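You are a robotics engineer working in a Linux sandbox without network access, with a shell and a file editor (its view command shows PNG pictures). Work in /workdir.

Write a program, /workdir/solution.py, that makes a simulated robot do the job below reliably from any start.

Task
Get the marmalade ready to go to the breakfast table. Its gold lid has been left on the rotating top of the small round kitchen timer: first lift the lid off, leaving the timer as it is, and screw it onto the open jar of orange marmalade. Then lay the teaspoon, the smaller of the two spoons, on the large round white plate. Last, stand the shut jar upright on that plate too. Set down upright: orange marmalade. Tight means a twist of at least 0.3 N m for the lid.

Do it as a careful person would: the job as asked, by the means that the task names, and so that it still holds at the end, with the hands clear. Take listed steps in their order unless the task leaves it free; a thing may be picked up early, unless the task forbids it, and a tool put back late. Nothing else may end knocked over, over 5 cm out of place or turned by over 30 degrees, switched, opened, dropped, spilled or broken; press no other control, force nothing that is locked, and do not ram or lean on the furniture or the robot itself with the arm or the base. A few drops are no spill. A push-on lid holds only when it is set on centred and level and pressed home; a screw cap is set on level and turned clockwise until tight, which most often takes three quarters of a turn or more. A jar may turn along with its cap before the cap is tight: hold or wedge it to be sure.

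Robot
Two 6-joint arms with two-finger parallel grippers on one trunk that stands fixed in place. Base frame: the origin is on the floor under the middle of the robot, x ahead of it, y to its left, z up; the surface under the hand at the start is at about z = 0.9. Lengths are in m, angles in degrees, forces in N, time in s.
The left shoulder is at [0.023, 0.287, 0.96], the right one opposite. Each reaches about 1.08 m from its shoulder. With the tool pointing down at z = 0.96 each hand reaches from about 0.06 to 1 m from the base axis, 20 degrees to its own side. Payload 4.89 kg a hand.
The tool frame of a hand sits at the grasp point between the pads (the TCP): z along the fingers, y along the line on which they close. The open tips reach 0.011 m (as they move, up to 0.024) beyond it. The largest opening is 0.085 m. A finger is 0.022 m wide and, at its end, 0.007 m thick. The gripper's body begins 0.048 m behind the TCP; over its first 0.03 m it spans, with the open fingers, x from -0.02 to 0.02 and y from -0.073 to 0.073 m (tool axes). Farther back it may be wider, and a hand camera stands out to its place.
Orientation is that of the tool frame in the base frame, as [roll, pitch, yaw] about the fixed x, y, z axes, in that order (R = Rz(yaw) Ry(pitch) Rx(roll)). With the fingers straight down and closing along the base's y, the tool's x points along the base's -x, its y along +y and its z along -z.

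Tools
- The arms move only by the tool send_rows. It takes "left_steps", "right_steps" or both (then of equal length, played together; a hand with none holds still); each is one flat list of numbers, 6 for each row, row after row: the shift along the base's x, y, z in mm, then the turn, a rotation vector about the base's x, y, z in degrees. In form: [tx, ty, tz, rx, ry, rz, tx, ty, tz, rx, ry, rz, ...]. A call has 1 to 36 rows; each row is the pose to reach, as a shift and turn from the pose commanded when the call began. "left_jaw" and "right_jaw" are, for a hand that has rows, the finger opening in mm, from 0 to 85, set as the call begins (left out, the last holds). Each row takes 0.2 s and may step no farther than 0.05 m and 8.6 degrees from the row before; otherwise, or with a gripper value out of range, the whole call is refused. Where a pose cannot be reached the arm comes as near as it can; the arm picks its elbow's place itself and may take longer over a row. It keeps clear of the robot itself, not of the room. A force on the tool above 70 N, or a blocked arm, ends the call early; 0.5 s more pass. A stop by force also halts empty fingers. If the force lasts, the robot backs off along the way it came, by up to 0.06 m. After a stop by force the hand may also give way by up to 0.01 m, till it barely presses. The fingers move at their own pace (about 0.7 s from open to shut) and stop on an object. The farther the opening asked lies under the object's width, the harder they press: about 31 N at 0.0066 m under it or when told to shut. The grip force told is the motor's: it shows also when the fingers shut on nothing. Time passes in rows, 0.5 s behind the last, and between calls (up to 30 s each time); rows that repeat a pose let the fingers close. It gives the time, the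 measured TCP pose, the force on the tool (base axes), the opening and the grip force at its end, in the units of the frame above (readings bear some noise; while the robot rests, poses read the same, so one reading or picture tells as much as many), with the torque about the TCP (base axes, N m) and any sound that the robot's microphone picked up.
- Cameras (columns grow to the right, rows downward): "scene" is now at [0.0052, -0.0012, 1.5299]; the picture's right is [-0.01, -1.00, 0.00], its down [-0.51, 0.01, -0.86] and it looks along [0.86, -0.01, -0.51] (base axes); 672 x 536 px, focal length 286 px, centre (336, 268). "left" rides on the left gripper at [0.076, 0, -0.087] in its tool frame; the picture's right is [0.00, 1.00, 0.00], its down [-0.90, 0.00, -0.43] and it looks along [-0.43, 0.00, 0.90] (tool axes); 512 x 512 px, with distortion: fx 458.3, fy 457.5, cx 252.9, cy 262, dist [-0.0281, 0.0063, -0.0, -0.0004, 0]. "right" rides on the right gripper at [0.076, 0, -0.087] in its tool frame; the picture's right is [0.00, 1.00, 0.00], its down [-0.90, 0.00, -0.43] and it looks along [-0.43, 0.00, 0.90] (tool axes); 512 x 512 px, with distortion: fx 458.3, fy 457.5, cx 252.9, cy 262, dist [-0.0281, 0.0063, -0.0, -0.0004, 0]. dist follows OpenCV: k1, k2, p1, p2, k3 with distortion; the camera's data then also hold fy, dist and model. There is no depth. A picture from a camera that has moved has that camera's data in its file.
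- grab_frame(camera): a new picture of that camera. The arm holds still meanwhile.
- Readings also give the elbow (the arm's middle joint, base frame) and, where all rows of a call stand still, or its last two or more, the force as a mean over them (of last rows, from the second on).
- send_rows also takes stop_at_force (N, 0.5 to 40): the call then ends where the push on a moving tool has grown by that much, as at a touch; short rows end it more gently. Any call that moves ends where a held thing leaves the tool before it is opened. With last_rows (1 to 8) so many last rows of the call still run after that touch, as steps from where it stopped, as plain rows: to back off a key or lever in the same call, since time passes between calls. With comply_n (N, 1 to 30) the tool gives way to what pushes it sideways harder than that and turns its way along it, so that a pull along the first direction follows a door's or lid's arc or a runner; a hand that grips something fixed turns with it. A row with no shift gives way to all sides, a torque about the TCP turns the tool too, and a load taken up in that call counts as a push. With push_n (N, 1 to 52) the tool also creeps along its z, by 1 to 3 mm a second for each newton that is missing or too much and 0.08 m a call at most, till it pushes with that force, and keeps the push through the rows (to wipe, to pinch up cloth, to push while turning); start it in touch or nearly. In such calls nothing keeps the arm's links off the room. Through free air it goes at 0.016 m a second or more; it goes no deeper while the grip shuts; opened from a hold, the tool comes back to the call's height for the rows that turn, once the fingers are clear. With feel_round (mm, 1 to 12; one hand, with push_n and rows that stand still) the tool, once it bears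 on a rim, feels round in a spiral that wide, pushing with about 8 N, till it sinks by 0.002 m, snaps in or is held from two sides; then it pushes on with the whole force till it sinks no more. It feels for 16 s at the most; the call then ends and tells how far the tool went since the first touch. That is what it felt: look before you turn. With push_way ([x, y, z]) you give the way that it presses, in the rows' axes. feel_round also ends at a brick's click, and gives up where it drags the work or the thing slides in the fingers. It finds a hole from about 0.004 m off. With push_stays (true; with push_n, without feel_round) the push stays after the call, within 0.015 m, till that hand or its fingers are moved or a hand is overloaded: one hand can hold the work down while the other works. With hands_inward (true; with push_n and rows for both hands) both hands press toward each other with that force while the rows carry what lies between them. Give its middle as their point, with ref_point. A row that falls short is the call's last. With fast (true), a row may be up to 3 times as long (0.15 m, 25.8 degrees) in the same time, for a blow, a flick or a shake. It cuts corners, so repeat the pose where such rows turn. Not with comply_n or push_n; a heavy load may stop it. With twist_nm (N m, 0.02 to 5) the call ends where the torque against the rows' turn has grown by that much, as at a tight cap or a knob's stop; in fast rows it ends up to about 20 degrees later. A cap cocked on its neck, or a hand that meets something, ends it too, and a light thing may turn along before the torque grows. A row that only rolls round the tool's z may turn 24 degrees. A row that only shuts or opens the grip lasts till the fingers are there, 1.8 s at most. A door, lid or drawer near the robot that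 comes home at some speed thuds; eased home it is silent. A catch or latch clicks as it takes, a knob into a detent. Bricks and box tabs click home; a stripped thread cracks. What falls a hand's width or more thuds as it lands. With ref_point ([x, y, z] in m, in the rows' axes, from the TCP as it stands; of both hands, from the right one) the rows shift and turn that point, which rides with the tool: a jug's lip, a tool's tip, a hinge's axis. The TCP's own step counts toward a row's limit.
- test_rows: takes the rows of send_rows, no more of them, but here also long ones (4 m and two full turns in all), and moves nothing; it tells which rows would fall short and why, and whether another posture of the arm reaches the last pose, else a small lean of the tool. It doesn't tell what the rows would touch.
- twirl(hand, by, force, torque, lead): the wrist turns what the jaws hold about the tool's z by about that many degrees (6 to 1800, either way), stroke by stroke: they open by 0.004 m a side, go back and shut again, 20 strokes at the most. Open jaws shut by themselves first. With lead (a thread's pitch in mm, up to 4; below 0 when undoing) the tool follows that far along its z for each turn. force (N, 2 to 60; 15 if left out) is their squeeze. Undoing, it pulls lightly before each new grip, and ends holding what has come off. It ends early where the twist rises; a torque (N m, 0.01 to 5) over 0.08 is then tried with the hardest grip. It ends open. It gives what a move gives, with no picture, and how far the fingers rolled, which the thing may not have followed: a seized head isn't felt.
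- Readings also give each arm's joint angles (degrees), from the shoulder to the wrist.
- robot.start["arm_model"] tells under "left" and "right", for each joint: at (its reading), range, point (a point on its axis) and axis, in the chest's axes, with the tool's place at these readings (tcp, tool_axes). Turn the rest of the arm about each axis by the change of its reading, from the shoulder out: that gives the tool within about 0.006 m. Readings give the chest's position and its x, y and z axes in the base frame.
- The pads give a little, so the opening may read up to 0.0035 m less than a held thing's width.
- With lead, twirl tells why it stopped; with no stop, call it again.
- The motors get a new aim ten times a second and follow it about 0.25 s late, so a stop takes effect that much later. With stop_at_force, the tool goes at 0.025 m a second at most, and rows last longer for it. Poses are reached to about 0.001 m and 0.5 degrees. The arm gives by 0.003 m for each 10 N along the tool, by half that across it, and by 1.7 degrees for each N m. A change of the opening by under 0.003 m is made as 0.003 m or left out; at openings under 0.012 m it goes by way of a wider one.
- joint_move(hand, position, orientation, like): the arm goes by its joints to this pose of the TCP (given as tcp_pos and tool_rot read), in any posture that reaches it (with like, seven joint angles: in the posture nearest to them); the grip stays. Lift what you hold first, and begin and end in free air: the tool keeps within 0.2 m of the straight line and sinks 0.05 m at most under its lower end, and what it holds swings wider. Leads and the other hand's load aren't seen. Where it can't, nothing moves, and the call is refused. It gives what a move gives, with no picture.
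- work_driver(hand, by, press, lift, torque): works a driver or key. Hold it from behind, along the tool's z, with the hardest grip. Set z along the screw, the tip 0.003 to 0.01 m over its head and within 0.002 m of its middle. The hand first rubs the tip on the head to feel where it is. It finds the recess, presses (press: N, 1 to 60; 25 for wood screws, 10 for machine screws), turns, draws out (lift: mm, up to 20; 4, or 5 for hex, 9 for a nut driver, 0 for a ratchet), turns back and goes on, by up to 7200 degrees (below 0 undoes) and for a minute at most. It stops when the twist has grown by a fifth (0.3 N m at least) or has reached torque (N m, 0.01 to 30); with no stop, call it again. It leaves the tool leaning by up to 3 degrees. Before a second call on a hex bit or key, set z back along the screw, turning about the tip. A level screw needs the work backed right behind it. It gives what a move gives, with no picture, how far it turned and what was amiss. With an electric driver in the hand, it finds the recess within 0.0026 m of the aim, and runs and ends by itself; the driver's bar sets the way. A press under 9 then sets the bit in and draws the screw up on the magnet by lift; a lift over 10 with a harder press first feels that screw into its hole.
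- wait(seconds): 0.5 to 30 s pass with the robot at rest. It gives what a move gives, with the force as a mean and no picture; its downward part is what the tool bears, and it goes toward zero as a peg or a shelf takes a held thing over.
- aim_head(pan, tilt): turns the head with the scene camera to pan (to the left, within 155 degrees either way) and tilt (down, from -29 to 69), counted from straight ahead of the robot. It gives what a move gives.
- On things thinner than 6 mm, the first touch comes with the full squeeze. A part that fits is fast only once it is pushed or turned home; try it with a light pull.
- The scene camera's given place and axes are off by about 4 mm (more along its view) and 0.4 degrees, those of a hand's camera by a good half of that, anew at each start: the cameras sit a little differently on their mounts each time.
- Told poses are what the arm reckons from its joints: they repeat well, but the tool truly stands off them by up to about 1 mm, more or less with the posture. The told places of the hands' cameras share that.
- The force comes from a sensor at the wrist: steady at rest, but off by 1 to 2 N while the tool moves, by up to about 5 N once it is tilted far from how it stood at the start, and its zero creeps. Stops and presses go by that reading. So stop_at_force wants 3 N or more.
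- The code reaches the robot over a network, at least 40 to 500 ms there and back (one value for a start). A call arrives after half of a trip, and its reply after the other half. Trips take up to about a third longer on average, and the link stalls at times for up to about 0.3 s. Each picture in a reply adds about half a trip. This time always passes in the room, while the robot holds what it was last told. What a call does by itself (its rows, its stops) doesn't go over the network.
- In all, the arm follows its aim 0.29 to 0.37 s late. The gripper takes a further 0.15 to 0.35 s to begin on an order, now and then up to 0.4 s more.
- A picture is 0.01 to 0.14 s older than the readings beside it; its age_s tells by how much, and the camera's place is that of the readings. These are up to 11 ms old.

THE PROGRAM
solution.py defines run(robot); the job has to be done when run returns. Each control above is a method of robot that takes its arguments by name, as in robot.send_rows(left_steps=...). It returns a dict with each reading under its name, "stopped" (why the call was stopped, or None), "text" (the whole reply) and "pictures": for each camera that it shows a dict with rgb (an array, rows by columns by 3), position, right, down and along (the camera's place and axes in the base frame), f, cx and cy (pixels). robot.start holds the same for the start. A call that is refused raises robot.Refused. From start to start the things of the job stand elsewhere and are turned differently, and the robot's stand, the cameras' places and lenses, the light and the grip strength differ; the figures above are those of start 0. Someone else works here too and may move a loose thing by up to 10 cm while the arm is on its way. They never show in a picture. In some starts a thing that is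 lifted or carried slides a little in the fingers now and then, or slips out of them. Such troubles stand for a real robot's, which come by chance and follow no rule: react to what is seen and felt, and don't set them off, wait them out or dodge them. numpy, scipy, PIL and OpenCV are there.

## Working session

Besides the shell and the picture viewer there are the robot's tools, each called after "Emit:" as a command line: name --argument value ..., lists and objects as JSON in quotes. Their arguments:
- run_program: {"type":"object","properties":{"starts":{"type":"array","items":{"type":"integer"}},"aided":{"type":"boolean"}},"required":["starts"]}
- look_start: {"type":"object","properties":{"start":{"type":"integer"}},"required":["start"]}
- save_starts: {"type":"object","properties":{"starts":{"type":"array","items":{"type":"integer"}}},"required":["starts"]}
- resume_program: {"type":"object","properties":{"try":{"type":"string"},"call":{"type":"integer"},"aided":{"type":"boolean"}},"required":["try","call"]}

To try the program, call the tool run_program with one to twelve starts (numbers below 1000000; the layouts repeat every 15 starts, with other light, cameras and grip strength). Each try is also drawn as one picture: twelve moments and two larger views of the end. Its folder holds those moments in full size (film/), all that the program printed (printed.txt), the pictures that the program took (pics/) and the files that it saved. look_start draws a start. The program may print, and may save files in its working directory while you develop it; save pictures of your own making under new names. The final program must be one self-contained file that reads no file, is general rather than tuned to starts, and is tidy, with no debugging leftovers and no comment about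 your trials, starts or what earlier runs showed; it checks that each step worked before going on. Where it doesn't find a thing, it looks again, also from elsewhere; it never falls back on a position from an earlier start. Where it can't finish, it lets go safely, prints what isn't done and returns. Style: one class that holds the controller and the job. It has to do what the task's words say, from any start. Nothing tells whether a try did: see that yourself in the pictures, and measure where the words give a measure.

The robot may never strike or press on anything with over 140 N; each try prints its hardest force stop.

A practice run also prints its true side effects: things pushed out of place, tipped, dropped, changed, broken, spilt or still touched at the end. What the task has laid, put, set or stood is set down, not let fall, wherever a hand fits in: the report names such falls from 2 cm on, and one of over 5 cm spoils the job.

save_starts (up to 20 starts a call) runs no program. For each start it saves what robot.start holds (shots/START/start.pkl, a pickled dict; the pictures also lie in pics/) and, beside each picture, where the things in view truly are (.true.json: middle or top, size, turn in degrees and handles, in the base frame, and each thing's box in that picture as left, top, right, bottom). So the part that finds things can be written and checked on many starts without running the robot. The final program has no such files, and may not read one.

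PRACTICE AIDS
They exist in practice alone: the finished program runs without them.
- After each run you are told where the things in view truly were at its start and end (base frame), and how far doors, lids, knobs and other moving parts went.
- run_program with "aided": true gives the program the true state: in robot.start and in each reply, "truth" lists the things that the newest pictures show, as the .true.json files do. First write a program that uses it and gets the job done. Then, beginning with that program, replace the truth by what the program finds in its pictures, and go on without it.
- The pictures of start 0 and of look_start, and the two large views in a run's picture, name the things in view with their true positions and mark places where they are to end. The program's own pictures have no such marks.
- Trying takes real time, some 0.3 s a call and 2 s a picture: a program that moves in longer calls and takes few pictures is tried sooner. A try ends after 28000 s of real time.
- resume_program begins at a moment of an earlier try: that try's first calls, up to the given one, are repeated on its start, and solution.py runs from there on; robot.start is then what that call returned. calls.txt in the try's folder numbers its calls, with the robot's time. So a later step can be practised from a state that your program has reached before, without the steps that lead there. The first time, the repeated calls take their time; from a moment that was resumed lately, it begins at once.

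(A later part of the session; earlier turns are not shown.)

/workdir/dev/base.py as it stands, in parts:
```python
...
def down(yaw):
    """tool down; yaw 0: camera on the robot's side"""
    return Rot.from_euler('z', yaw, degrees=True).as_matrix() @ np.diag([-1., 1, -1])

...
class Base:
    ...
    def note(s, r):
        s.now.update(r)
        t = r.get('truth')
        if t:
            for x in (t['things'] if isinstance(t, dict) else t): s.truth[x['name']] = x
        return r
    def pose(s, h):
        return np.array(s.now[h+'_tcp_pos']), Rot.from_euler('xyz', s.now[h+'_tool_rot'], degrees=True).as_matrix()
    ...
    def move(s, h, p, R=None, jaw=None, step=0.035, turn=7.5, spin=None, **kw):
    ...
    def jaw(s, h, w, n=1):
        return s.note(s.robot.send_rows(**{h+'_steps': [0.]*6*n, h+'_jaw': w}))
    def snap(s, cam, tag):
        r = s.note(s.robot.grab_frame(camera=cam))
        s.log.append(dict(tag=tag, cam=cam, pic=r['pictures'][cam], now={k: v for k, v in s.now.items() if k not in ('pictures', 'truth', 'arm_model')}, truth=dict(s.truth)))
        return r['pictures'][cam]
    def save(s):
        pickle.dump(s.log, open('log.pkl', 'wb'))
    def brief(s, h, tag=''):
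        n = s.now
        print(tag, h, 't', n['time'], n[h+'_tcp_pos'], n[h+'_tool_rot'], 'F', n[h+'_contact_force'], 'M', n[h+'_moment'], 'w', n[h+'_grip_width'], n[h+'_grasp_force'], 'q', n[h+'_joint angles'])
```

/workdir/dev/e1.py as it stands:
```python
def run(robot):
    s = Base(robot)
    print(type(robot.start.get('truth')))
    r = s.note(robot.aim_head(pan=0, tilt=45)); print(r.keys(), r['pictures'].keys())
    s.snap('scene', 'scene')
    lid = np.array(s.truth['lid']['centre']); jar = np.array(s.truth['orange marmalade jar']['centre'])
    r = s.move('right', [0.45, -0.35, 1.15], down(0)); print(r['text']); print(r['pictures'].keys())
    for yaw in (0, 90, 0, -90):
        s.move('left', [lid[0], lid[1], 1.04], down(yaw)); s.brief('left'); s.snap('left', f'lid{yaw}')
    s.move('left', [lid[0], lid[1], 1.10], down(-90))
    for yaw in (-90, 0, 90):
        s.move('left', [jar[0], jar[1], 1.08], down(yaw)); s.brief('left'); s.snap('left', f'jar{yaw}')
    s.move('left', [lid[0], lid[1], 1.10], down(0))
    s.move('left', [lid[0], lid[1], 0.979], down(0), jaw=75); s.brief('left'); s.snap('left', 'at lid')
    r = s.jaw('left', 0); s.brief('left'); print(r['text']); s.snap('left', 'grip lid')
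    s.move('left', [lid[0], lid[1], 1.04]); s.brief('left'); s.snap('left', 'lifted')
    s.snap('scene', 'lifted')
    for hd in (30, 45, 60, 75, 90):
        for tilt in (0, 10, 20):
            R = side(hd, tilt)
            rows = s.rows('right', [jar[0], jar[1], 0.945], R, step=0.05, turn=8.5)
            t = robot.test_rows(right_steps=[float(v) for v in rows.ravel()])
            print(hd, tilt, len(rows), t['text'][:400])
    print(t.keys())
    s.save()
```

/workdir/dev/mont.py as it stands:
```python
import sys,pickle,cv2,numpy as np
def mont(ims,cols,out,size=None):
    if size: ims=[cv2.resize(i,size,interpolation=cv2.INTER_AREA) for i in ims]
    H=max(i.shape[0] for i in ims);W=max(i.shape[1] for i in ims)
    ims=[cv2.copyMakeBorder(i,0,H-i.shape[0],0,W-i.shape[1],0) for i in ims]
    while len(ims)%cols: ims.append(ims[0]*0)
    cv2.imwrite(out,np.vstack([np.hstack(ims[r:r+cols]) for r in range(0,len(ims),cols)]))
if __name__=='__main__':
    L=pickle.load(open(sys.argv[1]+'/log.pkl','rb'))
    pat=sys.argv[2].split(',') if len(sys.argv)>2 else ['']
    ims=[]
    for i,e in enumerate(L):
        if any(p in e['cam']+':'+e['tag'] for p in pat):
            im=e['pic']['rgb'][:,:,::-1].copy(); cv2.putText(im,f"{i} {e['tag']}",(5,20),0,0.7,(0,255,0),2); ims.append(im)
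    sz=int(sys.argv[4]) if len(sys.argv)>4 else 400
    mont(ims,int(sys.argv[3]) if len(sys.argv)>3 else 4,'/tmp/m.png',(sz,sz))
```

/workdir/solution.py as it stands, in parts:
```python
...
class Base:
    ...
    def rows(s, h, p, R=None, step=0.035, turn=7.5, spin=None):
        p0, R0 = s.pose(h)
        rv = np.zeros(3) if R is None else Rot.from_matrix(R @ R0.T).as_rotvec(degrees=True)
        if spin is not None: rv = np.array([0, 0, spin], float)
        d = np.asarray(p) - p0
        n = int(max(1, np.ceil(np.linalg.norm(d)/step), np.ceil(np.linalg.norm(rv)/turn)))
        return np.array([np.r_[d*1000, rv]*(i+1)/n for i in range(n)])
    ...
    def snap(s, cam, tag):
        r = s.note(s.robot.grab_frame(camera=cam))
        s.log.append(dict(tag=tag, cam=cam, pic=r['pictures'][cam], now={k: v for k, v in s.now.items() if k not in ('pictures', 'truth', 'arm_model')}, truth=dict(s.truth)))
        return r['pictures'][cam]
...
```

Emit:
resume_program --try "005_start0" --call 46 --aided true

```text
start 0: the program ran to its end; ended at 90 s after 31 calls; force stops 0; side effects: jam is still touched; picture: runs/006_start0/film.png
truly, at the start (base frame, m): orange marmalade jar middle [0.6, -0.013, 0.951], turned 6.0 degrees; teaspoon middle [0.561, -0.205, 0.907], turned -109.0 degrees; dinner plate middle [0.85, -0.04, 0.912], turned -90.0 degrees; kitchen timer middle [0.619, 0.137, 0.917], turned -70.0 degrees; lid middle [0.619, 0.137, 0.964], turned -70.0 degrees; dial middle [0.619, 0.137, 0.948], turned to 0.0 degrees (shut 0.0, open 355.0); cutlery drawer middle [0.709, 0.15, 0.754], slid to 0.0 (shut 0.0, open 0.4); cereal bowl middle [0.915, 0.215, 0.934], turned -90.0 degrees; mug middle [0.84, -0.37, 0.947], turned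 -125.0 degrees
truly, at the end (base frame, m): orange marmalade jar middle [0.6, -0.013, 0.952], turned -10.0 degrees; teaspoon middle [0.561, -0.205, 0.907], turned -109.0 degrees; dinner plate middle [0.85, -0.04, 0.912], turned -90.0 degrees; kitchen timer middle [0.619, 0.137, 0.917], turned -70.0 degrees; lid middle [0.599, -0.013, 1.0], turned 16.0 degrees; dial middle [0.619, 0.137, 0.948], turned to 0.0 degrees (shut 0.0, open 355.0); cutlery drawer middle [0.709, 0.15, 0.754], slid to 0.0 (shut 0.0, open 0.4); cereal bowl middle [0.915, 0.215, 0.934], turned -90.0 degrees; utensil drawer middle [0.708, 0.15, 0.6], slid to 0.0 (shut 0.0, open 0.4); mug middle [0.84, -0.37, 0.947], turned -125.0 degrees; spoon middle [0.855, 0.335, 0.909], turned -16.0 degrees
truly, parts that move: dial turns from 0 (shut) to 355 (open) degrees: 0 at the start, 0 to 0 on the way, 0 at the end; cutlery drawer slides from 0 (shut) to 400 (open) mm: 0 at the start, 0 to 0 on the way, 0 at the end; utensil drawer slides from 0 (shut) to 400 (open) mm: 0 at the start, 0 to 0 on the way, 0 at the end
 [-2.8, -2.6, 8.1] 0.25 R 0.52
[-179.7, 0.2, 15.7] 1.0172 [-3.3, -2.5, 8.4] 0.32 R 0.49
[-179.7, 0.2, 14.3] 1.0172 [-2.9, -3.0, 6.3] 0.35 R 0.42
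[-179.7, 0.2, 12.5] 1.0172 [-2.7, -3.3, 6.4] 0.4 R 0.36
[-179.7, 0.2, 11.2] 1.0172 [-2.8, -2.5, 6.3] 0.43 R 0.32
[-179.7, 0.2, 9.7] 1.0172 [-2.7, -3.1, 6.4] 0.46 R 0.31
[-179.7, 0.2, 8.5] 1.0172 [-2.7, -3.1, 6.3] 0.48 R 0.29
[-179.7, 0.2, 6.7] 1.0172 [-3.4, -3.2, 6.2] 0.53 R 0.28
[-179.7, 0.1, 5.6] 1.0171 [-1.2, -3.7, 5.7] 0.56 R 0.21
[-179.8, 0.1, 3.9] 1.0171 [-3.1, -2.9, 6.1] 0.56 R 0.21
[-179.8, 0.1, 2.5] 1.0171 [-3.5, -2.1, 6.4] 0.55 R 0.23
[-179.9, 0.0, 0.8] 1.0171 [-1.1, -2.8, 6.0] 0.53 R 0.16
[-179.9, 0.1, -0.4] 1.0171 [-3.4, -3.2, 6.0] 0.56 R 0.23
[179.7, 0.1, -1.3] 1.0171 [-2.9, -5.0, 6.3] 0.97 R -0.21
[179.7, 0.1, -2.9] 1.0171 [-1.6, -4.3, 6.0] 0.84 R -0.1
[179.7, 0.0, -4.5] 1.017 [-1.3, -3.7, 5.4] 0.86 R -0.14
[179.9, -0.1, -6.2] 1.0169 [-1.7, -1.4, 5.9] 0.79 R 0.03
[179.8, -0.2, -7.9] 1.017 [-1.1, -1.1, 6.3] 0.69 R 0.1
[179.8, -0.1, -9.5] 1.017 [-0.8, -0.8, 6.0] 0.53 R 0.24
[179.8, -0.1, -11.3] 1.017 [-0.9, -0.9, 5.9] 0.47 R 0.35
[179.7, -0.1, -12.2] 1.017 [-0.8, -2.3, 5.7] 0.7 R -0.01
     [0.6, -0.013, 0.999] 18.0 0 -6.0
0.68 R 0.0
0.67 R 0.0
0.65 R 0.08
time: 73.9
left_tcp_pos: [0.5989, -0.0129, 1.0172]
left_tool_rot: [179.8, -0.2, -11.7]
left_contact_force: [0.1, 0.2, -0.1]
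left_mean force: [-0.24, 0.47, 0.1]
left_moment: [-0.06, 0.04, -0.03]
left_grip_width: 0.0756
left_grasp_force: 0.0
left_joint angles: [27.6, 27.1, 0.0, 74.7, 102.0, 89.9, -164
     [0.599, -0.011, 1.0] 19.0 0 -5.0
time: 90.2
left_tcp_pos: [0.5993, -0.0146, 1.014]
left_tool_rot: [179.6, 0.4, 71.8]
left_contact_force: [0.0, -0.1, -0.2]
left_mean force: [-0.19, 1.31, -0.08]
left_moment: [0.0, 0.02, -0.02]
left_grip_width: 0.0756
left_grasp_force: 0.1
left_joint angles: [27.6, 27.2, 0.0, 75.0, 102.6, 89.7, -80.6]
left_elbow: [0.229, 0.324, 1.338]
right_tcp_pos: [0.5997, -0.016, 0.9384]
right_tool_rot: [179.1, -77.6, 94.8]
right_contact_force: [4.5, 3.0, -0.9]
right_mean force: [4.41, 1.76, -0.87]
right_moment: [0.13, 0.07, 0.72]
right_grip_width: 0.0688
right_grasp_force: 31.1
right_joint angles: [3.5, 33.9, 0.0, 110.6, 142.9, 12.4, 88.2]
right_elbow: [0.2959, -0.3991, 1.3129]
chest position: [0.0, 0.0002, 0.96]
chest axes: [[1.0, 0.0, 0.0], [0.0, 1.0, 0.0], [0.0, 0.0, 1.0]]
head pan, tilt: [0.0, 45.0]
fingers rolled: 0.0
strokes: 2
stopped: the twist at the wrist rose to the torque asked for
     [0.599, -0.013, 1.0] 16.0 1 -10.0
```

```bash
cd /workdir; head -c 2600 runs/006_start0/printed.txt
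```

```text
[-179.8, 0.3, 25.2] 1.0173 [-2.9, -2.2, 8.9] 0.15 R 0.65
[-179.7, 0.2, 20.3] 1.0173 [-2.8, -2.6, 8.1] 0.25 R 0.52
[-179.7, 0.2, 15.7] 1.0172 [-3.3, -2.5, 8.4] 0.32 R 0.49
[-179.7, 0.2, 14.3] 1.0172 [-2.9, -3.0, 6.3] 0.35 R 0.42
[-179.7, 0.2, 12.5] 1.0172 [-2.7, -3.3, 6.4] 0.4 R 0.36
[-179.7, 0.2, 11.2] 1.0172 [-2.8, -2.5, 6.3] 0.43 R 0.32
[-179.7, 0.2, 9.7] 1.0172 [-2.7, -3.1, 6.4] 0.46 R 0.31
[-179.7, 0.2, 8.5] 1.0172 [-2.7, -3.1, 6.3] 0.48 R 0.29
[-179.7, 0.2, 6.7] 1.0172 [-3.4, -3.2, 6.2] 0.53 R 0.28
[-179.7, 0.1, 5.6] 1.0171 [-1.2, -3.7, 5.7] 0.56 R 0.21
[-179.8, 0.1, 3.9] 1.0171 [-3.1, -2.9, 6.1] 0.56 R 0.21
[-179.8, 0.1, 2.5] 1.0171 [-3.5, -2.1, 6.4] 0.55 R 0.23
[-179.9, 0.0, 0.8] 1.0171 [-1.1, -2.8, 6.0] 0.53 R 0.16
[-179.9, 0.1, -0.4] 1.0171 [-3.4, -3.2, 6.0] 0.56 R 0.23
[179.7, 0.1, -1.3] 1.0171 [-2.9, -5.0, 6.3] 0.97 R -0.21
[179.7, 0.1, -2.9] 1.0171 [-1.6, -4.3, 6.0] 0.84 R -0.1
[179.7, 0.0, -4.5] 1.017 [-1.3, -3.7, 5.4] 0.86 R -0.14
[179.9, -0.1, -6.2] 1.0169 [-1.7, -1.4, 5.9] 0.79 R 0.03
[179.8, -0.2, -7.9] 1.017 [-1.1, -1.1, 6.3] 0.69 R 0.1
[179.8, -0.1, -9.5] 1.017 [-0.8, -0.8, 6.0] 0.53 R 0.24
[179.8, -0.1, -11.3] 1.017 [-0.9, -0.9, 5.9] 0.47 R 0.35
[179.7, -0.1, -12.2] 1.017 [-0.8, -2.3, 5.7] 0.7 R -0.01
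     [0.6, -0.013, 0.999] 18.0 0 -6.0
0.68 R 0.0
0.67 R 0.0
0.65 R 0.08
time: 73.9
left_tcp_pos: [0.5989, -0.0129, 1.0172]
left_tool_rot: [179.8, -0.2, -11.7]
left_contact_force: [0.1, 0.2, -0.1]
left_mean force: [-0.24, 0.47, 0.1]
left_moment: [-0.06, 0.04, -0.03]
left_grip_width: 0.0756
left_grasp_force: 0.0
left_joint angles: [27.6, 27.1, 0.0, 74.7, 102.0, 89.9, -164
     [0.599, -0.011, 1.0] 19.0 0 -5.0
time: 90.2
left_tcp_pos: [0.5993, -0.0146, 1.014]
left_tool_rot: [179.6, 0.4, 71.8]
left_contact_force: [0.0, -0.1, -0.2]
left_mean force: [-0.19, 1.31, -0.08]
left_moment: [0.0, 0.02, -0.02]
left_grip_width: 0.0756
left_grasp_force: 0.1
left_joint angles: [27.6, 27.2, 0.0, 75.0, 102.6, 89.7, -80.6]
left_elbow: [0.229, 0.324, 1.338]
right_tcp_pos: [0.5997, -0.016, 0.9384]
right_tool_rot: [179.1, -77.6, 94.8]
right_contact_force: [4.5, 3.0, -0.9]
right_mean force: [4.41, 1.76, -0.87]
right_moment: [0.13, 0.07, 0.72]
right_grip_width: 0.0688
right_grasp_force: 31.1
right_joint angles: [3.5, 33.9, 0.0, 110.6, 142.9, 12.4, 88.2]
right_elbow: [0.2959, -0.3991, 1.3129]
chest position: [0.0, 0.0002, 0.96]
chest axes: [[1.0, 0.0, 0.0], [0.0, 1.0, 0.0], [0.0, 0.0, 1.0]]
head pan, tilt: [0.0, 45.0]
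fingers rolled: 0.0
strokes: 2
stopped: the twist at the wrist rose to the torque asked for
     [0.599, -0.013, 1.0] 16.0 1 -10.0
```

```bash
cd /workdir
cat > dev/e6.py <<'E'
def run(robot):
    s = Base(robot)
    s.jaw('left', 80); p, R = s.pose('left'); s.move('left', p + [0, 0, 0.1]); 
    s.jaw('right', 85); p, R = s.pose('right'); s.move('right', p - 0.08*R[:, 2]); s.move('right', p - 0.08*R[:, 2] + [0, 0, 0.12])
    s.move('left', [0.45, 0.3, 1.15], spin=179)
    s.move('right', [0.56, -0.25, 1.15], down(0)); s.snap('right', 'survey'); s.snap('scene', 'survey')
    sp = s.truth['teaspoon']; c = np.array(sp['centre']); h = np.array(sp['handles'][0]); print(sp)
    yaw = sp['yaw'] + 180; yaw = (yaw + 90) % 180 - 90
    g = c + 0.6*(h - c)
    s.move('right', [g[0], g[1], 1.03], down(yaw)); s.snap('right', 'hover')
    s.move('right', [g[0], g[1], 0.945], down(yaw), jaw=28); s.snap('right', 'low')
    s.move('right', [g[0], g[1], 0.915], down(yaw), step=0.002, stop_at_force=4); s.brief('right', 'touch')
    p, R = s.pose('right'); s.move('right', p + [0, 0, 0.002]); s.brief('right'); s.snap('right', 'at')
    s.jaw('right', 0); s.brief('right'); s.snap('right', 'grip')
    s.move('right', [g[0], g[1], 0.97]); s.brief('right'); s.snap('right', 'lifted'); print(s.truth['teaspoon'])
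    pl = np.array(s.truth['dinner plate']['centre'])
    s.move('right', [pl[0]-0.01, pl[1]-0.055, 0.98], down(0)); s.brief('right'); s.snap('right', 'over'); s.snap('scene', 'over'); print(s.truth['teaspoon'])
    s.move('right', [pl[0]-0.01, pl[1]-0.055, 0.93], down(0), step=0.002, stop_at_force=3); s.brief('right', 'touch'); s.snap('right', 'touch'); print(s.truth['teaspoon'])
    s.jaw('right', 25); s.snap('right', 'open'); print(s.truth['teaspoon'])
    p, R = s.pose('right'); s.move('right', p + [0, 0, 0.05])
    s.move('right', [pl[0]-0.05, pl[1], 1.17], jaw=85); s.snap('right', 'plate'); print(s.truth['teaspoon'])
    s.move('right', [0.5, -0.35, 1.15], down(0))
    jar = np.array(s.truth['orange marmalade jar']['centre'])
    s.move('left', [jar[0], jar[1], 1.08], down(90), jaw=85); s.snap('left', 'hover')
    s.move('left', [jar[0], jar[1], 1.02], down(90))
    s.move('left', [jar[0], jar[1], 0.968], down(90), step=0.005, stop_at_force=4); s.brief('left'); s.snap('left', 'at')
    s.jaw('left', 0); s.brief('left'); s.snap('left', 'grip')
    s.move('left', [jar[0], jar[1], 1.005], down(90)); s.note(robot.wait(seconds=1)); s.brief('left'); print(s.truth['orange marmalade jar'])
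    s.move('left', [pl[0], pl[1]+0.015, 1.005], down(90)); s.brief('left'); s.snap('left', 'over'); s.snap('scene', 'over');print(s.truth['orange marmalade jar'])
    s.move('left', [pl[0], pl[1]+0.015, 0.96], down(90), step=0.002, stop_at_force=6); s.brief('left'); s.snap('left', 'down');print(s.truth['orange marmalade jar'])
    s.jaw('left', 85); s.move('left', [pl[0], pl[1]+0.015, 1.1]); s.snap('left', 'done'); print(s.truth['orange marmalade jar'], s.truth['teaspoon'])
    s.save()
E
cat dev/base.py dev/e6.py > solution.py
```

```text
(no output)
```

Emit:
resume_program --try "005_start0" --call 48 --aided true

```text
start 0: the program ran to its end; ended at 116 s after 48 calls; force stops 0; side effects: none; picture: runs/007_start0/film.png
truly, at the start (base frame, m): orange marmalade jar middle [0.6, -0.013, 0.951], turned 6.0 degrees; teaspoon middle [0.561, -0.205, 0.907], turned -109.0 degrees; dinner plate middle [0.85, -0.04, 0.912], turned -90.0 degrees; kitchen timer middle [0.619, 0.137, 0.917], turned -70.0 degrees; lid middle [0.619, 0.137, 0.964], turned -70.0 degrees; dial middle [0.619, 0.137, 0.948], turned to 0.0 degrees (shut 0.0, open 355.0); cutlery drawer middle [0.709, 0.15, 0.754], slid to 0.0 (shut 0.0, open 0.4); cereal bowl middle [0.915, 0.215, 0.934], turned -90.0 degrees; mug middle [0.84, -0.37, 0.947], turned -125.0 degrees
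truly, at the end (base frame, m): orange marmalade jar middle [0.826, -0.023, 0.958], turned 7.0 degrees; teaspoon middle [0.839, -0.087, 0.914], turned 171.0 degrees; dinner plate middle [0.85, -0.04, 0.912], turned -90.0 degrees; kitchen timer middle [0.619, 0.137, 0.917], turned -70.0 degrees; lid middle [0.826, -0.023, 1.006], turned 32.0 degrees; cereal bowl middle [0.915, 0.215, 0.934], turned -90.0 degrees; dial middle [0.619, 0.137, 0.948], turned to 0.0 degrees (shut 0.0, open 355.0); cutlery drawer middle [0.709, 0.15, 0.754], slid to 0.0 (shut 0.0, open 0.4); teapot lid middle [1.131, 0.096, 1.029], turned -78.0 degrees; teapot middle [1.13, 0.1, 0.959], turned -78.0 degrees; mug middle [0.84, -0.37, 0.947], turned -125.0 degrees; kettle switch middle [1.003, -0.326, 0.938], turned to 0.0 degrees (shut 0.0, open 14.0); tumbler middle [0.7, -0.57, 0.946], turned -90.0 degrees; kettle base cord middle [1.19, -0.108, 0.927]; kettle base middle [1.1, -0.27, 0.911], turned -90.0 degrees; kettle middle [1.1, -0.302, 1.014], turned -90.0 degrees
truly, parts that move: dial turns from 0 (shut) to 355 (open) degrees: 0 at the start, 0 to 0 on the way, 0 at the end; cutlery drawer slides from 0 (shut) to 400 (open) mm: 0 at the start, 0 to 0 on the way, 0 at the end; utensil drawer slides from 0 (shut) to 400 (open) mm: 0 at the start, 0 to 0 on the way, 0 at the end; kettle lid turns from 0 (shut) to 82 (open) degrees: -0 at the start, -0 to -0 on the way, -0 at the end; kettle switch turns from 0 (shut) to 14 (open) degrees: 0 at the start, 0 to 0 on the way, 0 at the end
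: [0.954, 0.969], 'handles': [[0.848, -0.095, 0.961]]}
STOP stopped in row 25 (right hand): the force on the tool changed by as much as was asked; the commanded pose now lies on the row's line, as far along as the tool got
touch right t 85.8 [0.8402, -0.0947, 0.9356] [-179.9, -0.1, 179.8] F [-0.1, 0.5, 1.1] M [-0.05, -0.03, 0.01] w 0.0072 30.1 q [13.5, 54.1, 0.0, 40.6, 94.5, 90.1, 13.7]
{'name': 'teaspoon', 'centre': [0.829, -0.095, 0.92], 'size': [0.14, 0.029, 0.014], 'yaw': 179.0, 'tilt': 6, 'foot_top_z': [0.905, 0.934], 'handles': [[0.848, -0.095, 0.917]]}
{'name': 'teaspoon', 'centre': [0.839, -0.086, 0.914], 'size': [0.14, 0.029, 0.014], 'yaw': 171.0, 'tilt': 0, 'foot_top_z': [0.906, 0.921], 'handles': [[0.858, -0.089, 0.913]]}
{'name': 'teaspoon', 'centre': [0.839, -0.087, 0.914], 'size': [0.14, 0.029, 0.014], 'yaw': 171.0, 'tilt': 1, 'foot_top_z': [0.906, 0.922], 'handles': [[0.858, -0.09, 0.913]]}
 left t 103.0 [0.6003, -0.0138, 0.9677] [-180.0, 0.0, -90.1] F [0.1, 0.0, 0.0] M [0.0, 0.03, -0.01] w 0.0852 0.0 q [27.6, 29.2, 0.0, 78.9, 108.0, 90.0, 117.5]
 left t 105.2 [0.6001, -0.0139, 0.968] [179.9, 0.0, -90.1] F [0.5, 0.2, 0.2] M [-0.05, -0.01, 0.01] w 0.0712 31.1 q [27.6, 29.2, 0.0, 78.8, 107.9, 89.9, 117.5]
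 left t 108.0 [0.6006, -0.0125, 1.0046] [179.9, 0.0, -90.1] F [-0.2, 0.5, -4.6] M [-0.1, -0.01, -0.01] w 0.0712 30.6 q [27.5, 27.7, 0.0, 75.4, 103.1, 89.9, 117.4]
{'name': 'orange marmalade jar', 'centre': [0.6, -0.012, 0.988], 'size': [0.072, 0.072, 0.103], 'yaw': 6.0, 'tilt': 0, 'foot_top_z': [0.937, 1.04]}
 left t 110.3 [0.8177, -0.0223, 1.0038] [-179.7, 0.0, -89.6] F [0.1, 0.3, -5.0] M [-0.06, 0.04, 0.01] w 0.0712 31.2 q [21.5, 69.0, 0.0, 1.1, 70.5, 90.1, 112.0]
{'name': 'orange marmalade jar', 'centre': [0.818, -0.022, 0.988], 'size': [0.072, 0.072, 0.103], 'yaw': 7.0, 'tilt': 0, 'foot_top_z': [0.936, 1.04]}
 left t 113.2 [0.8248, -0.0229, 0.9906] [-179.3, -0.2, -90.1] F [-0.3, -0.1, -4.9] M [-0.01, 0.0, -0.01] w 0.0712 30.8 q [21.4, 70.0, 0.0, 1.2, 71.9, 90.0, 111.3]
{'name': 'orange marmalade jar', 'centre': [0.825, -0.022, 0.974], 'size': [0.072, 0.072, 0.103], 'yaw': 6.0, 'tilt': 1, 'foot_top_z': [0.922, 1.026]}
{'name': 'orange marmalade jar', 'centre': [0.826, -0.023, 0.958], 'size': [0.072, 0.072, 0.103], 'yaw': 7.0, 'tilt': 0, 'foot_top_z': [0.906, 1.009]} {'name': 'teaspoon', 'centre': [0.839, -0.087, 0.914], 'size': [0.14, 0.029, 0.014], 'yaw': 171.0, 'tilt': 1, 'foot_top_z': [0.906, 0.922], 'handles': [[0.858, -0.09, 0.913]]}
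```

```bash
cd /workdir; head -c 2300 runs/007_start0/printed.txt | sed "s/'size': \[[^]]*\], //; s/ q \[.*//" ; python3 dev/mont.py runs/007_start0 left,right 6 320
```

```text
{'name': 'teaspoon', 'centre': [0.561, -0.205, 0.907], 'yaw': -109.0, 'tilt': 0, 'foot_top_z': [0.9, 0.914], 'handles': [[0.567, -0.187, 0.907]]}
STOP stopped in row 13 (right hand): the force on the tool changed by as much as was asked; the commanded pose now lies on the row's line, as far along as the tool got
touch right t 73.5 [0.5649, -0.194, 0.9237] [-180.0, -0.1, -109.1] F [0.1, 0.1, 0.9] M [0.02, 0.03, -0.01] w 0.028 0.0
 right t 74.4 [0.5649, -0.1942, 0.9255] [-180.0, -0.1, -109.1] F [0.2, 0.5, 0.1] M [-0.06, 0.02, -0.05] w 0.028 0.1
 right t 76.0 [0.5648, -0.1942, 0.9255] [-180.0, -0.1, -109.1] F [-0.1, 0.5, 0.1] M [-0.06, -0.02, -0.04] w 0.0072 30.2
 right t 77.2 [0.5646, -0.1942, 0.9698] [-180.0, -0.2, -109.1] F [0.1, 0.0, -0.7] M [0.01, -0.01, -0.02] w 0.0072 30.3
{'name': 'teaspoon', 'centre': [0.561, -0.205, 0.952], 'yaw': -109.0, 'tilt': 1, 'foot_top_z': [0.944, 0.959], 'handles': [[0.567, -0.187, 0.951]]}
 right t 80.1 [0.8405, -0.0946, 0.9799] [-179.9, 0.1, -179.7] F [-0.2, -0.1, -0.4] M [0.01, -0.04, -0.04] w 0.0072 31.0
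{'name': 'teaspoon', 'centre': [0.829, -0.095, 0.961], 'yaw': 180.0, 'tilt': 1, 'foot_top_z': [0.954, 0.969], 'handles': [[0.848, -0.095, 0.961]]}
STOP stopped in row 25 (right hand): the force on the tool changed by as much as was asked; the commanded pose now lies on the row's line, as far along as the tool got
touch right t 85.8 [0.8402, -0.0947, 0.9356] [-179.9, -0.1, 179.8] F [-0.1, 0.5, 1.1] M [-0.05, -0.03, 0.01] w 0.0072 30.1
{'name': 'teaspoon', 'centre': [0.829, -0.095, 0.92], 'yaw': 179.0, 'tilt': 6, 'foot_top_z': [0.905, 0.934], 'handles': [[0.848, -0.095, 0.917]]}
{'name': 'teaspoon', 'centre': [0.839, -0.086, 0.914], 'yaw': 171.0, 'tilt': 0, 'foot_top_z': [0.906, 0.921], 'handles': [[0.858, -0.089, 0.913]]}
{'name': 'teaspoon', 'centre': [0.839, -0.087, 0.914], 'y
```

View /tmp/m.png

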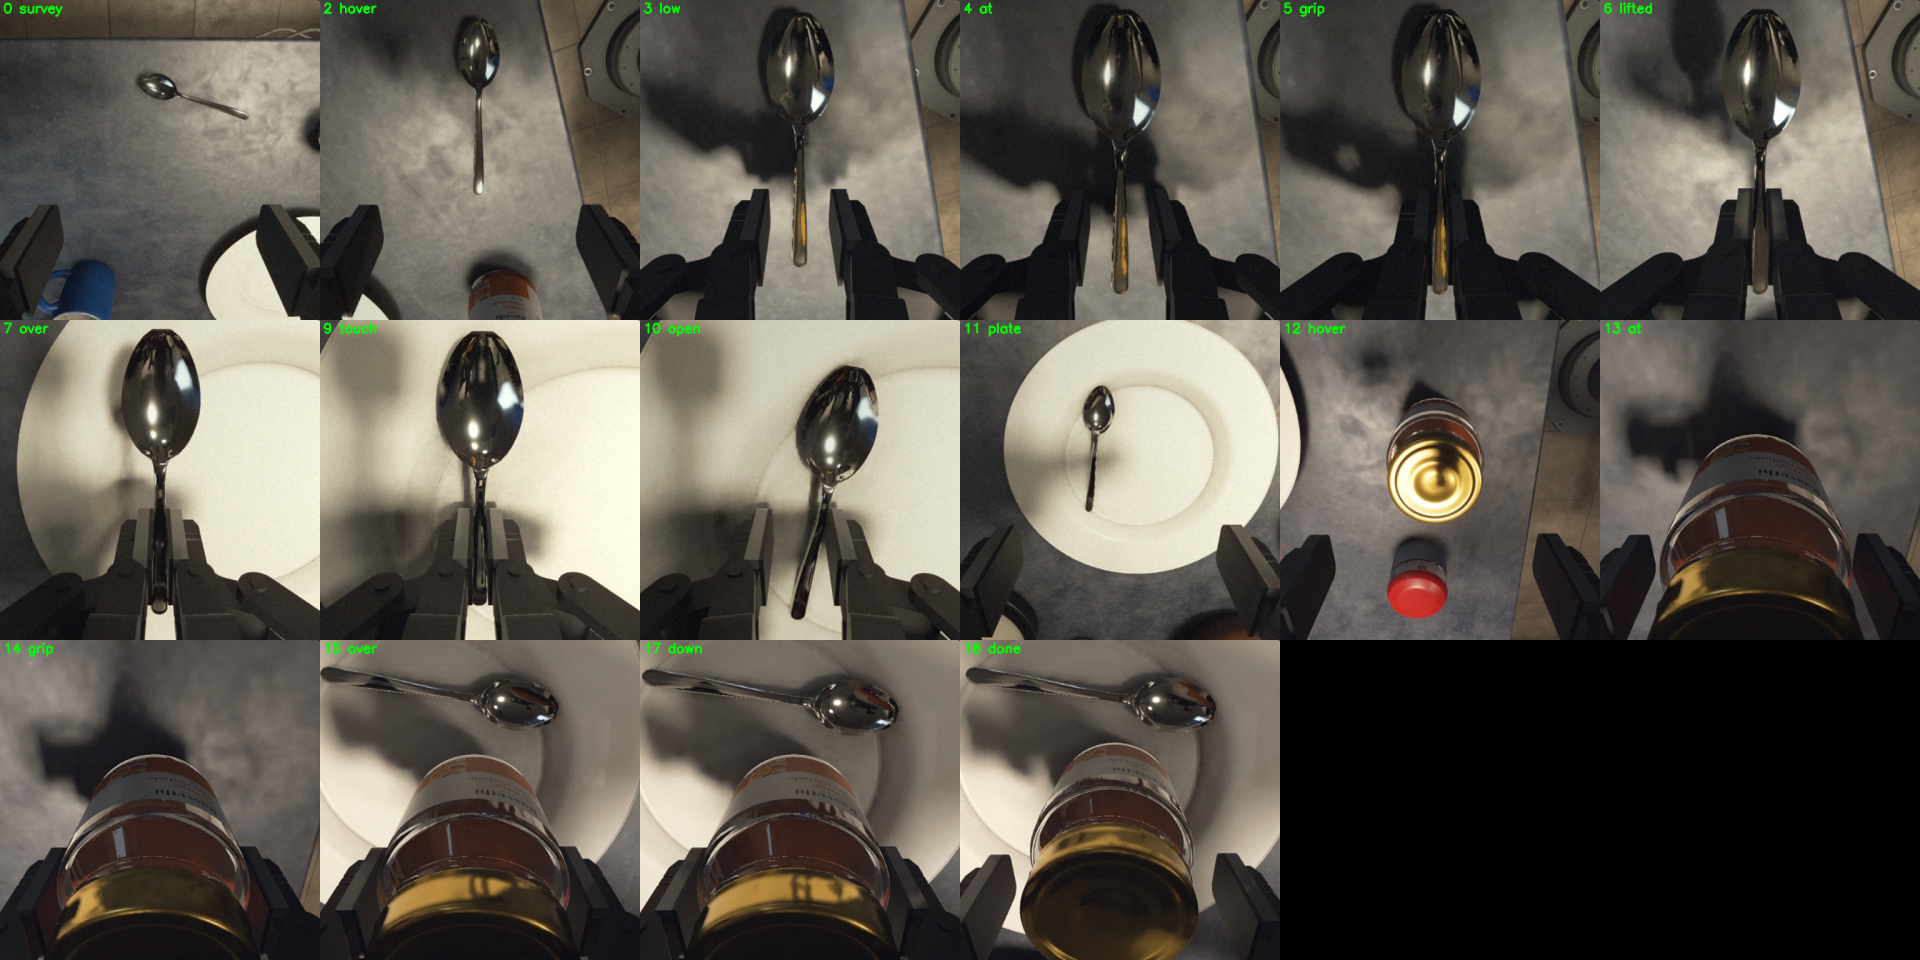

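```bash
cd /workdir
cat > dev/aided.py <<'E'
import numpy as np, cv2, pickle
from scipy.spatial.transform import Rotation as Rot
UP = np.array([0, 0, 1.])
BASE = {'left': np.array([0.06, 0.42]), 'right': np.array([0.06, -0.42])}
def turn(v): return Rot.from_rotvec(v, degrees=True).as_matrix()
def unit(a): return np.array([np.cos(np.radians(a)), np.sin(np.radians(a))])
def bearing(v): return np.degrees(np.arctan2(v[1], v[0]))
def wrap(a): return (a + 180) % 360 - 180
def down(yaw, lean=0, toward=0):
    return turn(lean*np.r_[unit(toward - 90), 0]) @ turn(yaw*UP) @ np.diag([-1., 1, -1])
def pan_of(h, p, R):
    w = (p - 0.242*R[:, 2])[:2] - BASE[h]
    return bearing(w) + np.sign(BASE[h][1])*np.degrees(np.arcsin(0.133/np.hypot(*w)))
def stretch(h, p, R):
    pan = pan_of(h, p, R); r = np.r_[unit(pan), 0]; n = np.cross(UP, r)
    w = np.cross(R[:, 2], n); w /= np.linalg.norm(w)
    q = p - 0.242*R[:, 2] - 0.1*w - np.r_[BASE[h], 0.96]
    return np.hypot(q @ r, q[2])
class Job:
    def __init__(s, robot):
        s.robot = robot; s.now = {}; s.truth = {}; s.log = []; s.note(robot.start)
        s.aim = {h: s.pose(h) for h in BASE}
    def note(s, r):
        s.now.update(r)
        for x in r.get('truth') or []:
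            o = s.truth.get(x['name'])
            if o and x['name'] in ('kitchen timer', 'dinner plate') and np.linalg.norm(np.subtract(o['centre'], x['centre'])) > 0.004: print('MOVED', x['name'], o['centre'], x['centre'])
            s.truth[x['name']] = x
        return r
    def pose(s, h):
        return np.array(s.now[h+'_tcp_pos']), Rot.from_euler('xyz', s.now[h+'_tool_rot'], degrees=True).as_matrix()
    def send(s, h, rows, jaw=None, **kw):
        a = {h+'_steps': [float(v) for v in np.ravel(rows)]}
        if jaw is not None: a[h+'_jaw'] = jaw
        r = s.note(s.robot.send_rows(**a, **kw))
        p, R = s.aim[h]
        s.aim[h] = (p + np.array(rows[-1][:3])/1000, turn(rows[-1][3:]) @ R)
        if r['stopped'] or 'push_n' in kw: s.aim[h] = s.pose(h)
        if r['stopped'] and 'as much as was asked' not in r['stopped']: print('STOP', s.now['time'], r['stopped'])
        if 'short' in r['text']: print('SHORT', [l for l in r['text'].split('\n') if 'short' in l])
        return r['stopped']
    def move(s, h, p, R=None, jaw=None, step=0.03, **kw):
        p0, R0 = s.aim[h]; R = R0 if R is None else R; p = np.asarray(p, float)
        q = s.now[h+'_joint angles']; rough = np.sign(BASE[h][1])*(q[6] - q[0])
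        y0 = bearing(R0[:, 1]) - 90; y0 = rough + wrap(y0 - rough)
        y1 = y0 if R is R0 else wrap(bearing(R[:, 1]) - 90)
        S0 = turn(-y0*UP) @ R0; sw = Rot.from_matrix(turn(-y1*UP) @ R @ S0.T).as_rotvec(degrees=True)
        n = int(max(1, np.ceil(np.linalg.norm(p - p0)/step), np.ceil((abs(y1 - y0) + np.linalg.norm(sw))/8)))
        way = [(p0 + (p - p0)*t, turn((y0 + (y1 - y0)*t)*UP) @ turn(sw*t) @ S0) for t in list(np.arange(1, n + 1)/n) + [1, 1]]
        chunk = 36 if abs(y1 - y0) + np.linalg.norm(sw) < 170 else 21
        for i in range(0, len(way), chunk):
            a, A = s.aim[h]
            st = s.send(h, [np.r_[(b - a)*1000, Rot.from_matrix(B @ A.T).as_rotvec(degrees=True)] for b, B in way[i:i + chunk]], jaw, **kw)
            if st: return st
    def shift(s, h, d, **kw): return s.move(h, s.aim[h][0] + d, **kw)
    def jaw(s, h, w): s.send(h, [np.zeros(6)], w); return s.now[h+'_grip_width']
    def snap(s, cam, tag):
        r = s.note(s.robot.grab_frame(camera=cam))
        s.log.append(dict(tag=tag, cam=cam, pic=r['pictures'][cam], now={k: v for k, v in s.now.items() if k not in ('pictures', 'truth', 'arm_model', 'text')}, truth=dict(s.truth), seen=[x['name'] for x in r['truth']]))
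    def xy(s, n): return np.array(s.truth[n]['centre'][:2])
    def tell(s, tag, h, n):
        t = s.truth[n]; p, R = s.pose(h)
        print(tag, 't', s.now['time'], 'tcp', p, 'rel', np.round(1000*(t['centre'] - p)), 'yaw', t['yaw'], 'tilt', t['tilt'], 'w', s.now[h+'_grip_width'], 'F', s.now[h+'_contact_force'])
    def hover(s, h, n, z, yaw, tag):
        for k in range(3):
            c = s.xy(n); s.move(h, np.r_[c + np.random.uniform(-.004, .004, 2), z], down(yaw)); s.snap(h, tag)
            if np.linalg.norm(c - s.xy(n)) < 0.004: break
            print('MOVED', n, c, s.xy(n), tag)
    def park(s, h): s.move(h, [0.42, np.sign(BASE[h][1])*0.36, 1.15], down(0), jaw=85)
    def lid(s):
        J = 'orange marmalade jar'
        for yaw in (-90, 0, 90): s.hover('left', J, 1.08, yaw, f'jar{yaw}')
        s.hover('left', J, 1.10, 0, 'jarwatch')
        for k in range(3):
            c = s.xy(J); g = np.r_[c, 0.938]; hd = 90
            for _ in range(8): R = down(hd - 180, 77, hd); hd = 0.5*hd + 0.5*(pan_of('right', g, R) + 91)
            g -= 0.001*R[:, 2]; pre = g - 0.075*R[:, 2]
            s.move('right', np.r_[pre[:2], 1.06], R); s.move('right', pre, R); s.snap('right', 'jarpre'); s.snap('left', 'jarpre')
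            if np.linalg.norm(c - s.xy(J)) < 0.004: break
            print('MOVED jar at pre', c, s.xy(J))
        s.move('right', g, R, step=0.01, stop_at_force=5); s.snap('left', 'jarat'); s.jaw('right', 0); s.tell('hold', 'right', J)
        s.hover('left', J, 1.08, 0, 'jarheld')
        for k in range(3):
            s.hover('left', 'lid', 1.05, 0, 'lid0'); s.hover('left', 'lid', 1.04, 90, 'lid90')
            c = s.xy('lid'); z = s.truth['lid']['centre'][2] + 0.016
            s.move('left', np.r_[c, z + 0.025], jaw=76); s.move('left', np.r_[c, z], step=0.005, stop_at_force=4); s.snap('left', 'lidat'); s.tell('lidat', 'left', 'lid')
            s.jaw('left', 0); s.snap('left', 'lidgrip'); s.tell('lidgrip', 'left', 'lid')
            s.move('left', np.r_[c, 1.045], step=0.02); s.snap('left', 'lidup'); s.tell('lidup', 'left', 'lid')
            s.move('left', np.r_[s.xy(J), 1.045], down(90)); s.snap('left', 'lidover'); s.tell('lidover', 'left', 'lid')
            if s.now['left_grip_width'] > 0.05: break
            s.snap('scene', 'lost'); s.jaw('left', 85)
        off = s.xy('lid') - s.pose('left')[0][:2]
        s.move('left', np.r_[s.xy(J) - off, 1.031]); s.snap('right', 'lidabove')
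        s.shift('left', -0.025*UP, step=0.002, stop_at_force=5); s.snap('right', 'lidon'); s.tell('lidon', 'left', 'lid')
        s.jaw('left', 76); s.move('left', np.r_[s.xy(J), 1.08], down(90)); s.snap('left', 'lidloose'); s.tell('loose', 'left', 'lid')
        q = s.now['left_joint angles']; s.move('left', np.r_[s.xy(J), 1.04], down(90 + 168 - q[6]))
        s.move('left', np.r_[s.xy(J), 1.018], step=0.01); s.jaw('left', 0); y0 = s.truth['lid']['yaw']; tot = 0; ms = []
        while tot < 335:
            m = s.now['left_moment'][2]
            if m > 0.5: break
            d = 60 if tot < 180 else 15 if m < 0.15 else 4
            n = int(np.ceil(d/7.5))
            s.send('left', [[0, 0, 0, 0, 0, -d*(i + 1)/n] for i in range(n)], push_n=6); tot += d; ms.append((tot, s.now['left_moment'][2]))
        print('turn', ms, s.now['left_tcp_pos']); s.snap('right', 'tight'); s.tell('tight', 'left', 'lid'); s.tell('tight', 'right', J)
        s.jaw('left', 80); s.shift('left', 0.065*UP); s.jaw('right', 85); s.shift('right', -0.075*R[:, 2]); s.shift('right', 0.11*UP)
        s.park('right'); s.move('left', np.r_[s.xy(J), 1.08], down(0)); s.snap('left', 'shut'); s.park('left')
    def look_down(s, h, c, z, tag):
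        t = bearing(c - BASE[h]); R = down(t, 8, t)
        eye = np.r_[c - (z - 0.9)*np.tan(np.radians(26))*unit(t), z]
        s.move(h, eye - R @ [0.076, 0, -0.087], R, jaw=85); s.snap(h, tag)
    def spoon(s):
        T = 'teaspoon'; P = 'dinner plate'; J = 'orange marmalade jar'
        s.snap('scene', 'scene2')
        s.look_down('right', s.xy(P), 1.27, 'plate')
        s.look_down('right', s.xy(T) + np.random.uniform(-.05, .05, 2), 1.25, 'survey')
        if np.linalg.norm(s.xy(T) - s.xy(J)) < 0.11: print('jar in the way'); return
        for k in range(3):
            c = s.xy(T); a = s.truth[T]['yaw']; yaw = wrap(a + 180); flip = abs(yaw) > 125
            if flip: yaw = wrap(yaw + 180)
            g = c - 0.008*unit(a)
            s.move('right', np.r_[g, 1.06], down(yaw)); s.snap('right', 'sphover')
            if np.linalg.norm(c - s.xy(T)) > 0.004: print('MOVED spoon', c, s.xy(T)); continue
            s.move('right', np.r_[g, 0.99], jaw=30); s.snap('right', 'splow')
            if np.linalg.norm(c - s.xy(T)) > 0.004: print('MOVED spoon low', c, s.xy(T)); s.shift('right', 0.07*UP); continue
            s.move('right', np.r_[g, 0.932]); s.shift('right', -0.016*UP, step=0.002, stop_at_force=4); s.shift('right', 0.0015*UP)
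            s.snap('right', 'spat'); s.tell('spat', 'right', T); s.jaw('right', 0)
            s.move('right', np.r_[g, 0.97]); s.snap('right', 'spup'); s.tell('spup', 'right', T)
            pl = s.xy(P); u = bearing(BASE['right'] - pl) + 20; ny = min((wrap(u + 90), wrap(u - 90)), key=lambda y: abs(y - yaw) + 1000*(abs(y) > 130))
            tgt = pl + 0.046*unit(u) + (-0.008 if flip else 0.008)*unit(ny)
            for lean in range(0, 30, 2):
                R = down(ny, lean, bearing(tgt - BASE['right']))
                if stretch('right', np.r_[tgt, 0.97], R) < 0.80: break
            s.move('right', np.r_[tgt, 0.97], R); s.snap('right', 'spover'); s.tell(f'spover lean {lean}', 'right', T)
            if s.now['right_grip_width'] > 0.003: break
            s.snap('scene', 'lost'); s.shift('right', 0.09*UP)
        s.move('right', np.r_[tgt, 0.95]); s.shift('right', -0.03*UP, step=0.002, stop_at_force=3); s.snap('right', 'spdown'); s.tell('spdown', 'right', T)
        s.jaw('right', 24); s.shift('right', -0.06*R[:, 2]); s.look_down('right', s.xy(P), 1.27, 'platespoon'); print(s.truth[T]['centre'], s.xy(T) - s.xy(P))
    def jar(s):
        T = 'teaspoon'; P = 'dinner plate'; J = 'orange marmalade jar'
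        s.park('right'); s.look_down('left', s.xy(P), 1.27, 'platespoon')
        d = s.xy(P) - s.xy(T); tgt = s.xy(P) + 0.022*d/np.linalg.norm(d)
        for k in range(3):
            s.hover('left', J, 1.08, 0, 'shut'); c = s.xy(J)
            t = bearing(c - BASE['left']); R = down(t, 22, t); g = np.r_[c, 0.966]
            s.move('left', g - 0.11*R[:, 2], R, jaw=85); s.snap('left', 'jarlean')
            s.move('left', g - 0.06*R[:, 2]); s.move('left', g, step=0.005, stop_at_force=4); s.snap('left', 'jardeep'); s.tell('jardeep', 'left', J)
            s.jaw('left', 0); s.shift('left', 0.036*UP, step=0.015); s.snap('left', 'jarup'); s.tell('jarup', 'left', J)
            t = bearing(tgt - BASE['left']); R = down(t, 22, t)
            s.move('left', np.r_[tgt, 1.002], R, step=0.02); s.snap('left', 'jarover'); s.snap('scene', 'jarover'); s.tell('jarover', 'left', J)
            if s.now['left_grip_width'] > 0.06: break
            s.shift('left', 0.08*UP); s.snap('scene', 'lost')
        s.shift('left', -0.045*UP, step=0.002, stop_at_force=7); s.snap('left', 'jardown'); s.tell('jardown', 'left', J)
        s.jaw('left', 85); s.shift('left', -0.08*R[:, 2], step=0.02); s.look_down('left', s.xy(P), 1.27, 'final'); s.park('left'); s.snap('scene', 'final')
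def run(robot):
    s = Job(robot)
    try:
        s.note(robot.aim_head(pan=0, tilt=42)); s.park('left'); s.park('right'); s.snap('scene', 'scene')
        s.lid(); s.spoon(); s.jar()
    finally:
        pickle.dump(s.log, open('log.pkl', 'wb'))
E
cp dev/aided.py solution.py
```

```text
(no output)
```

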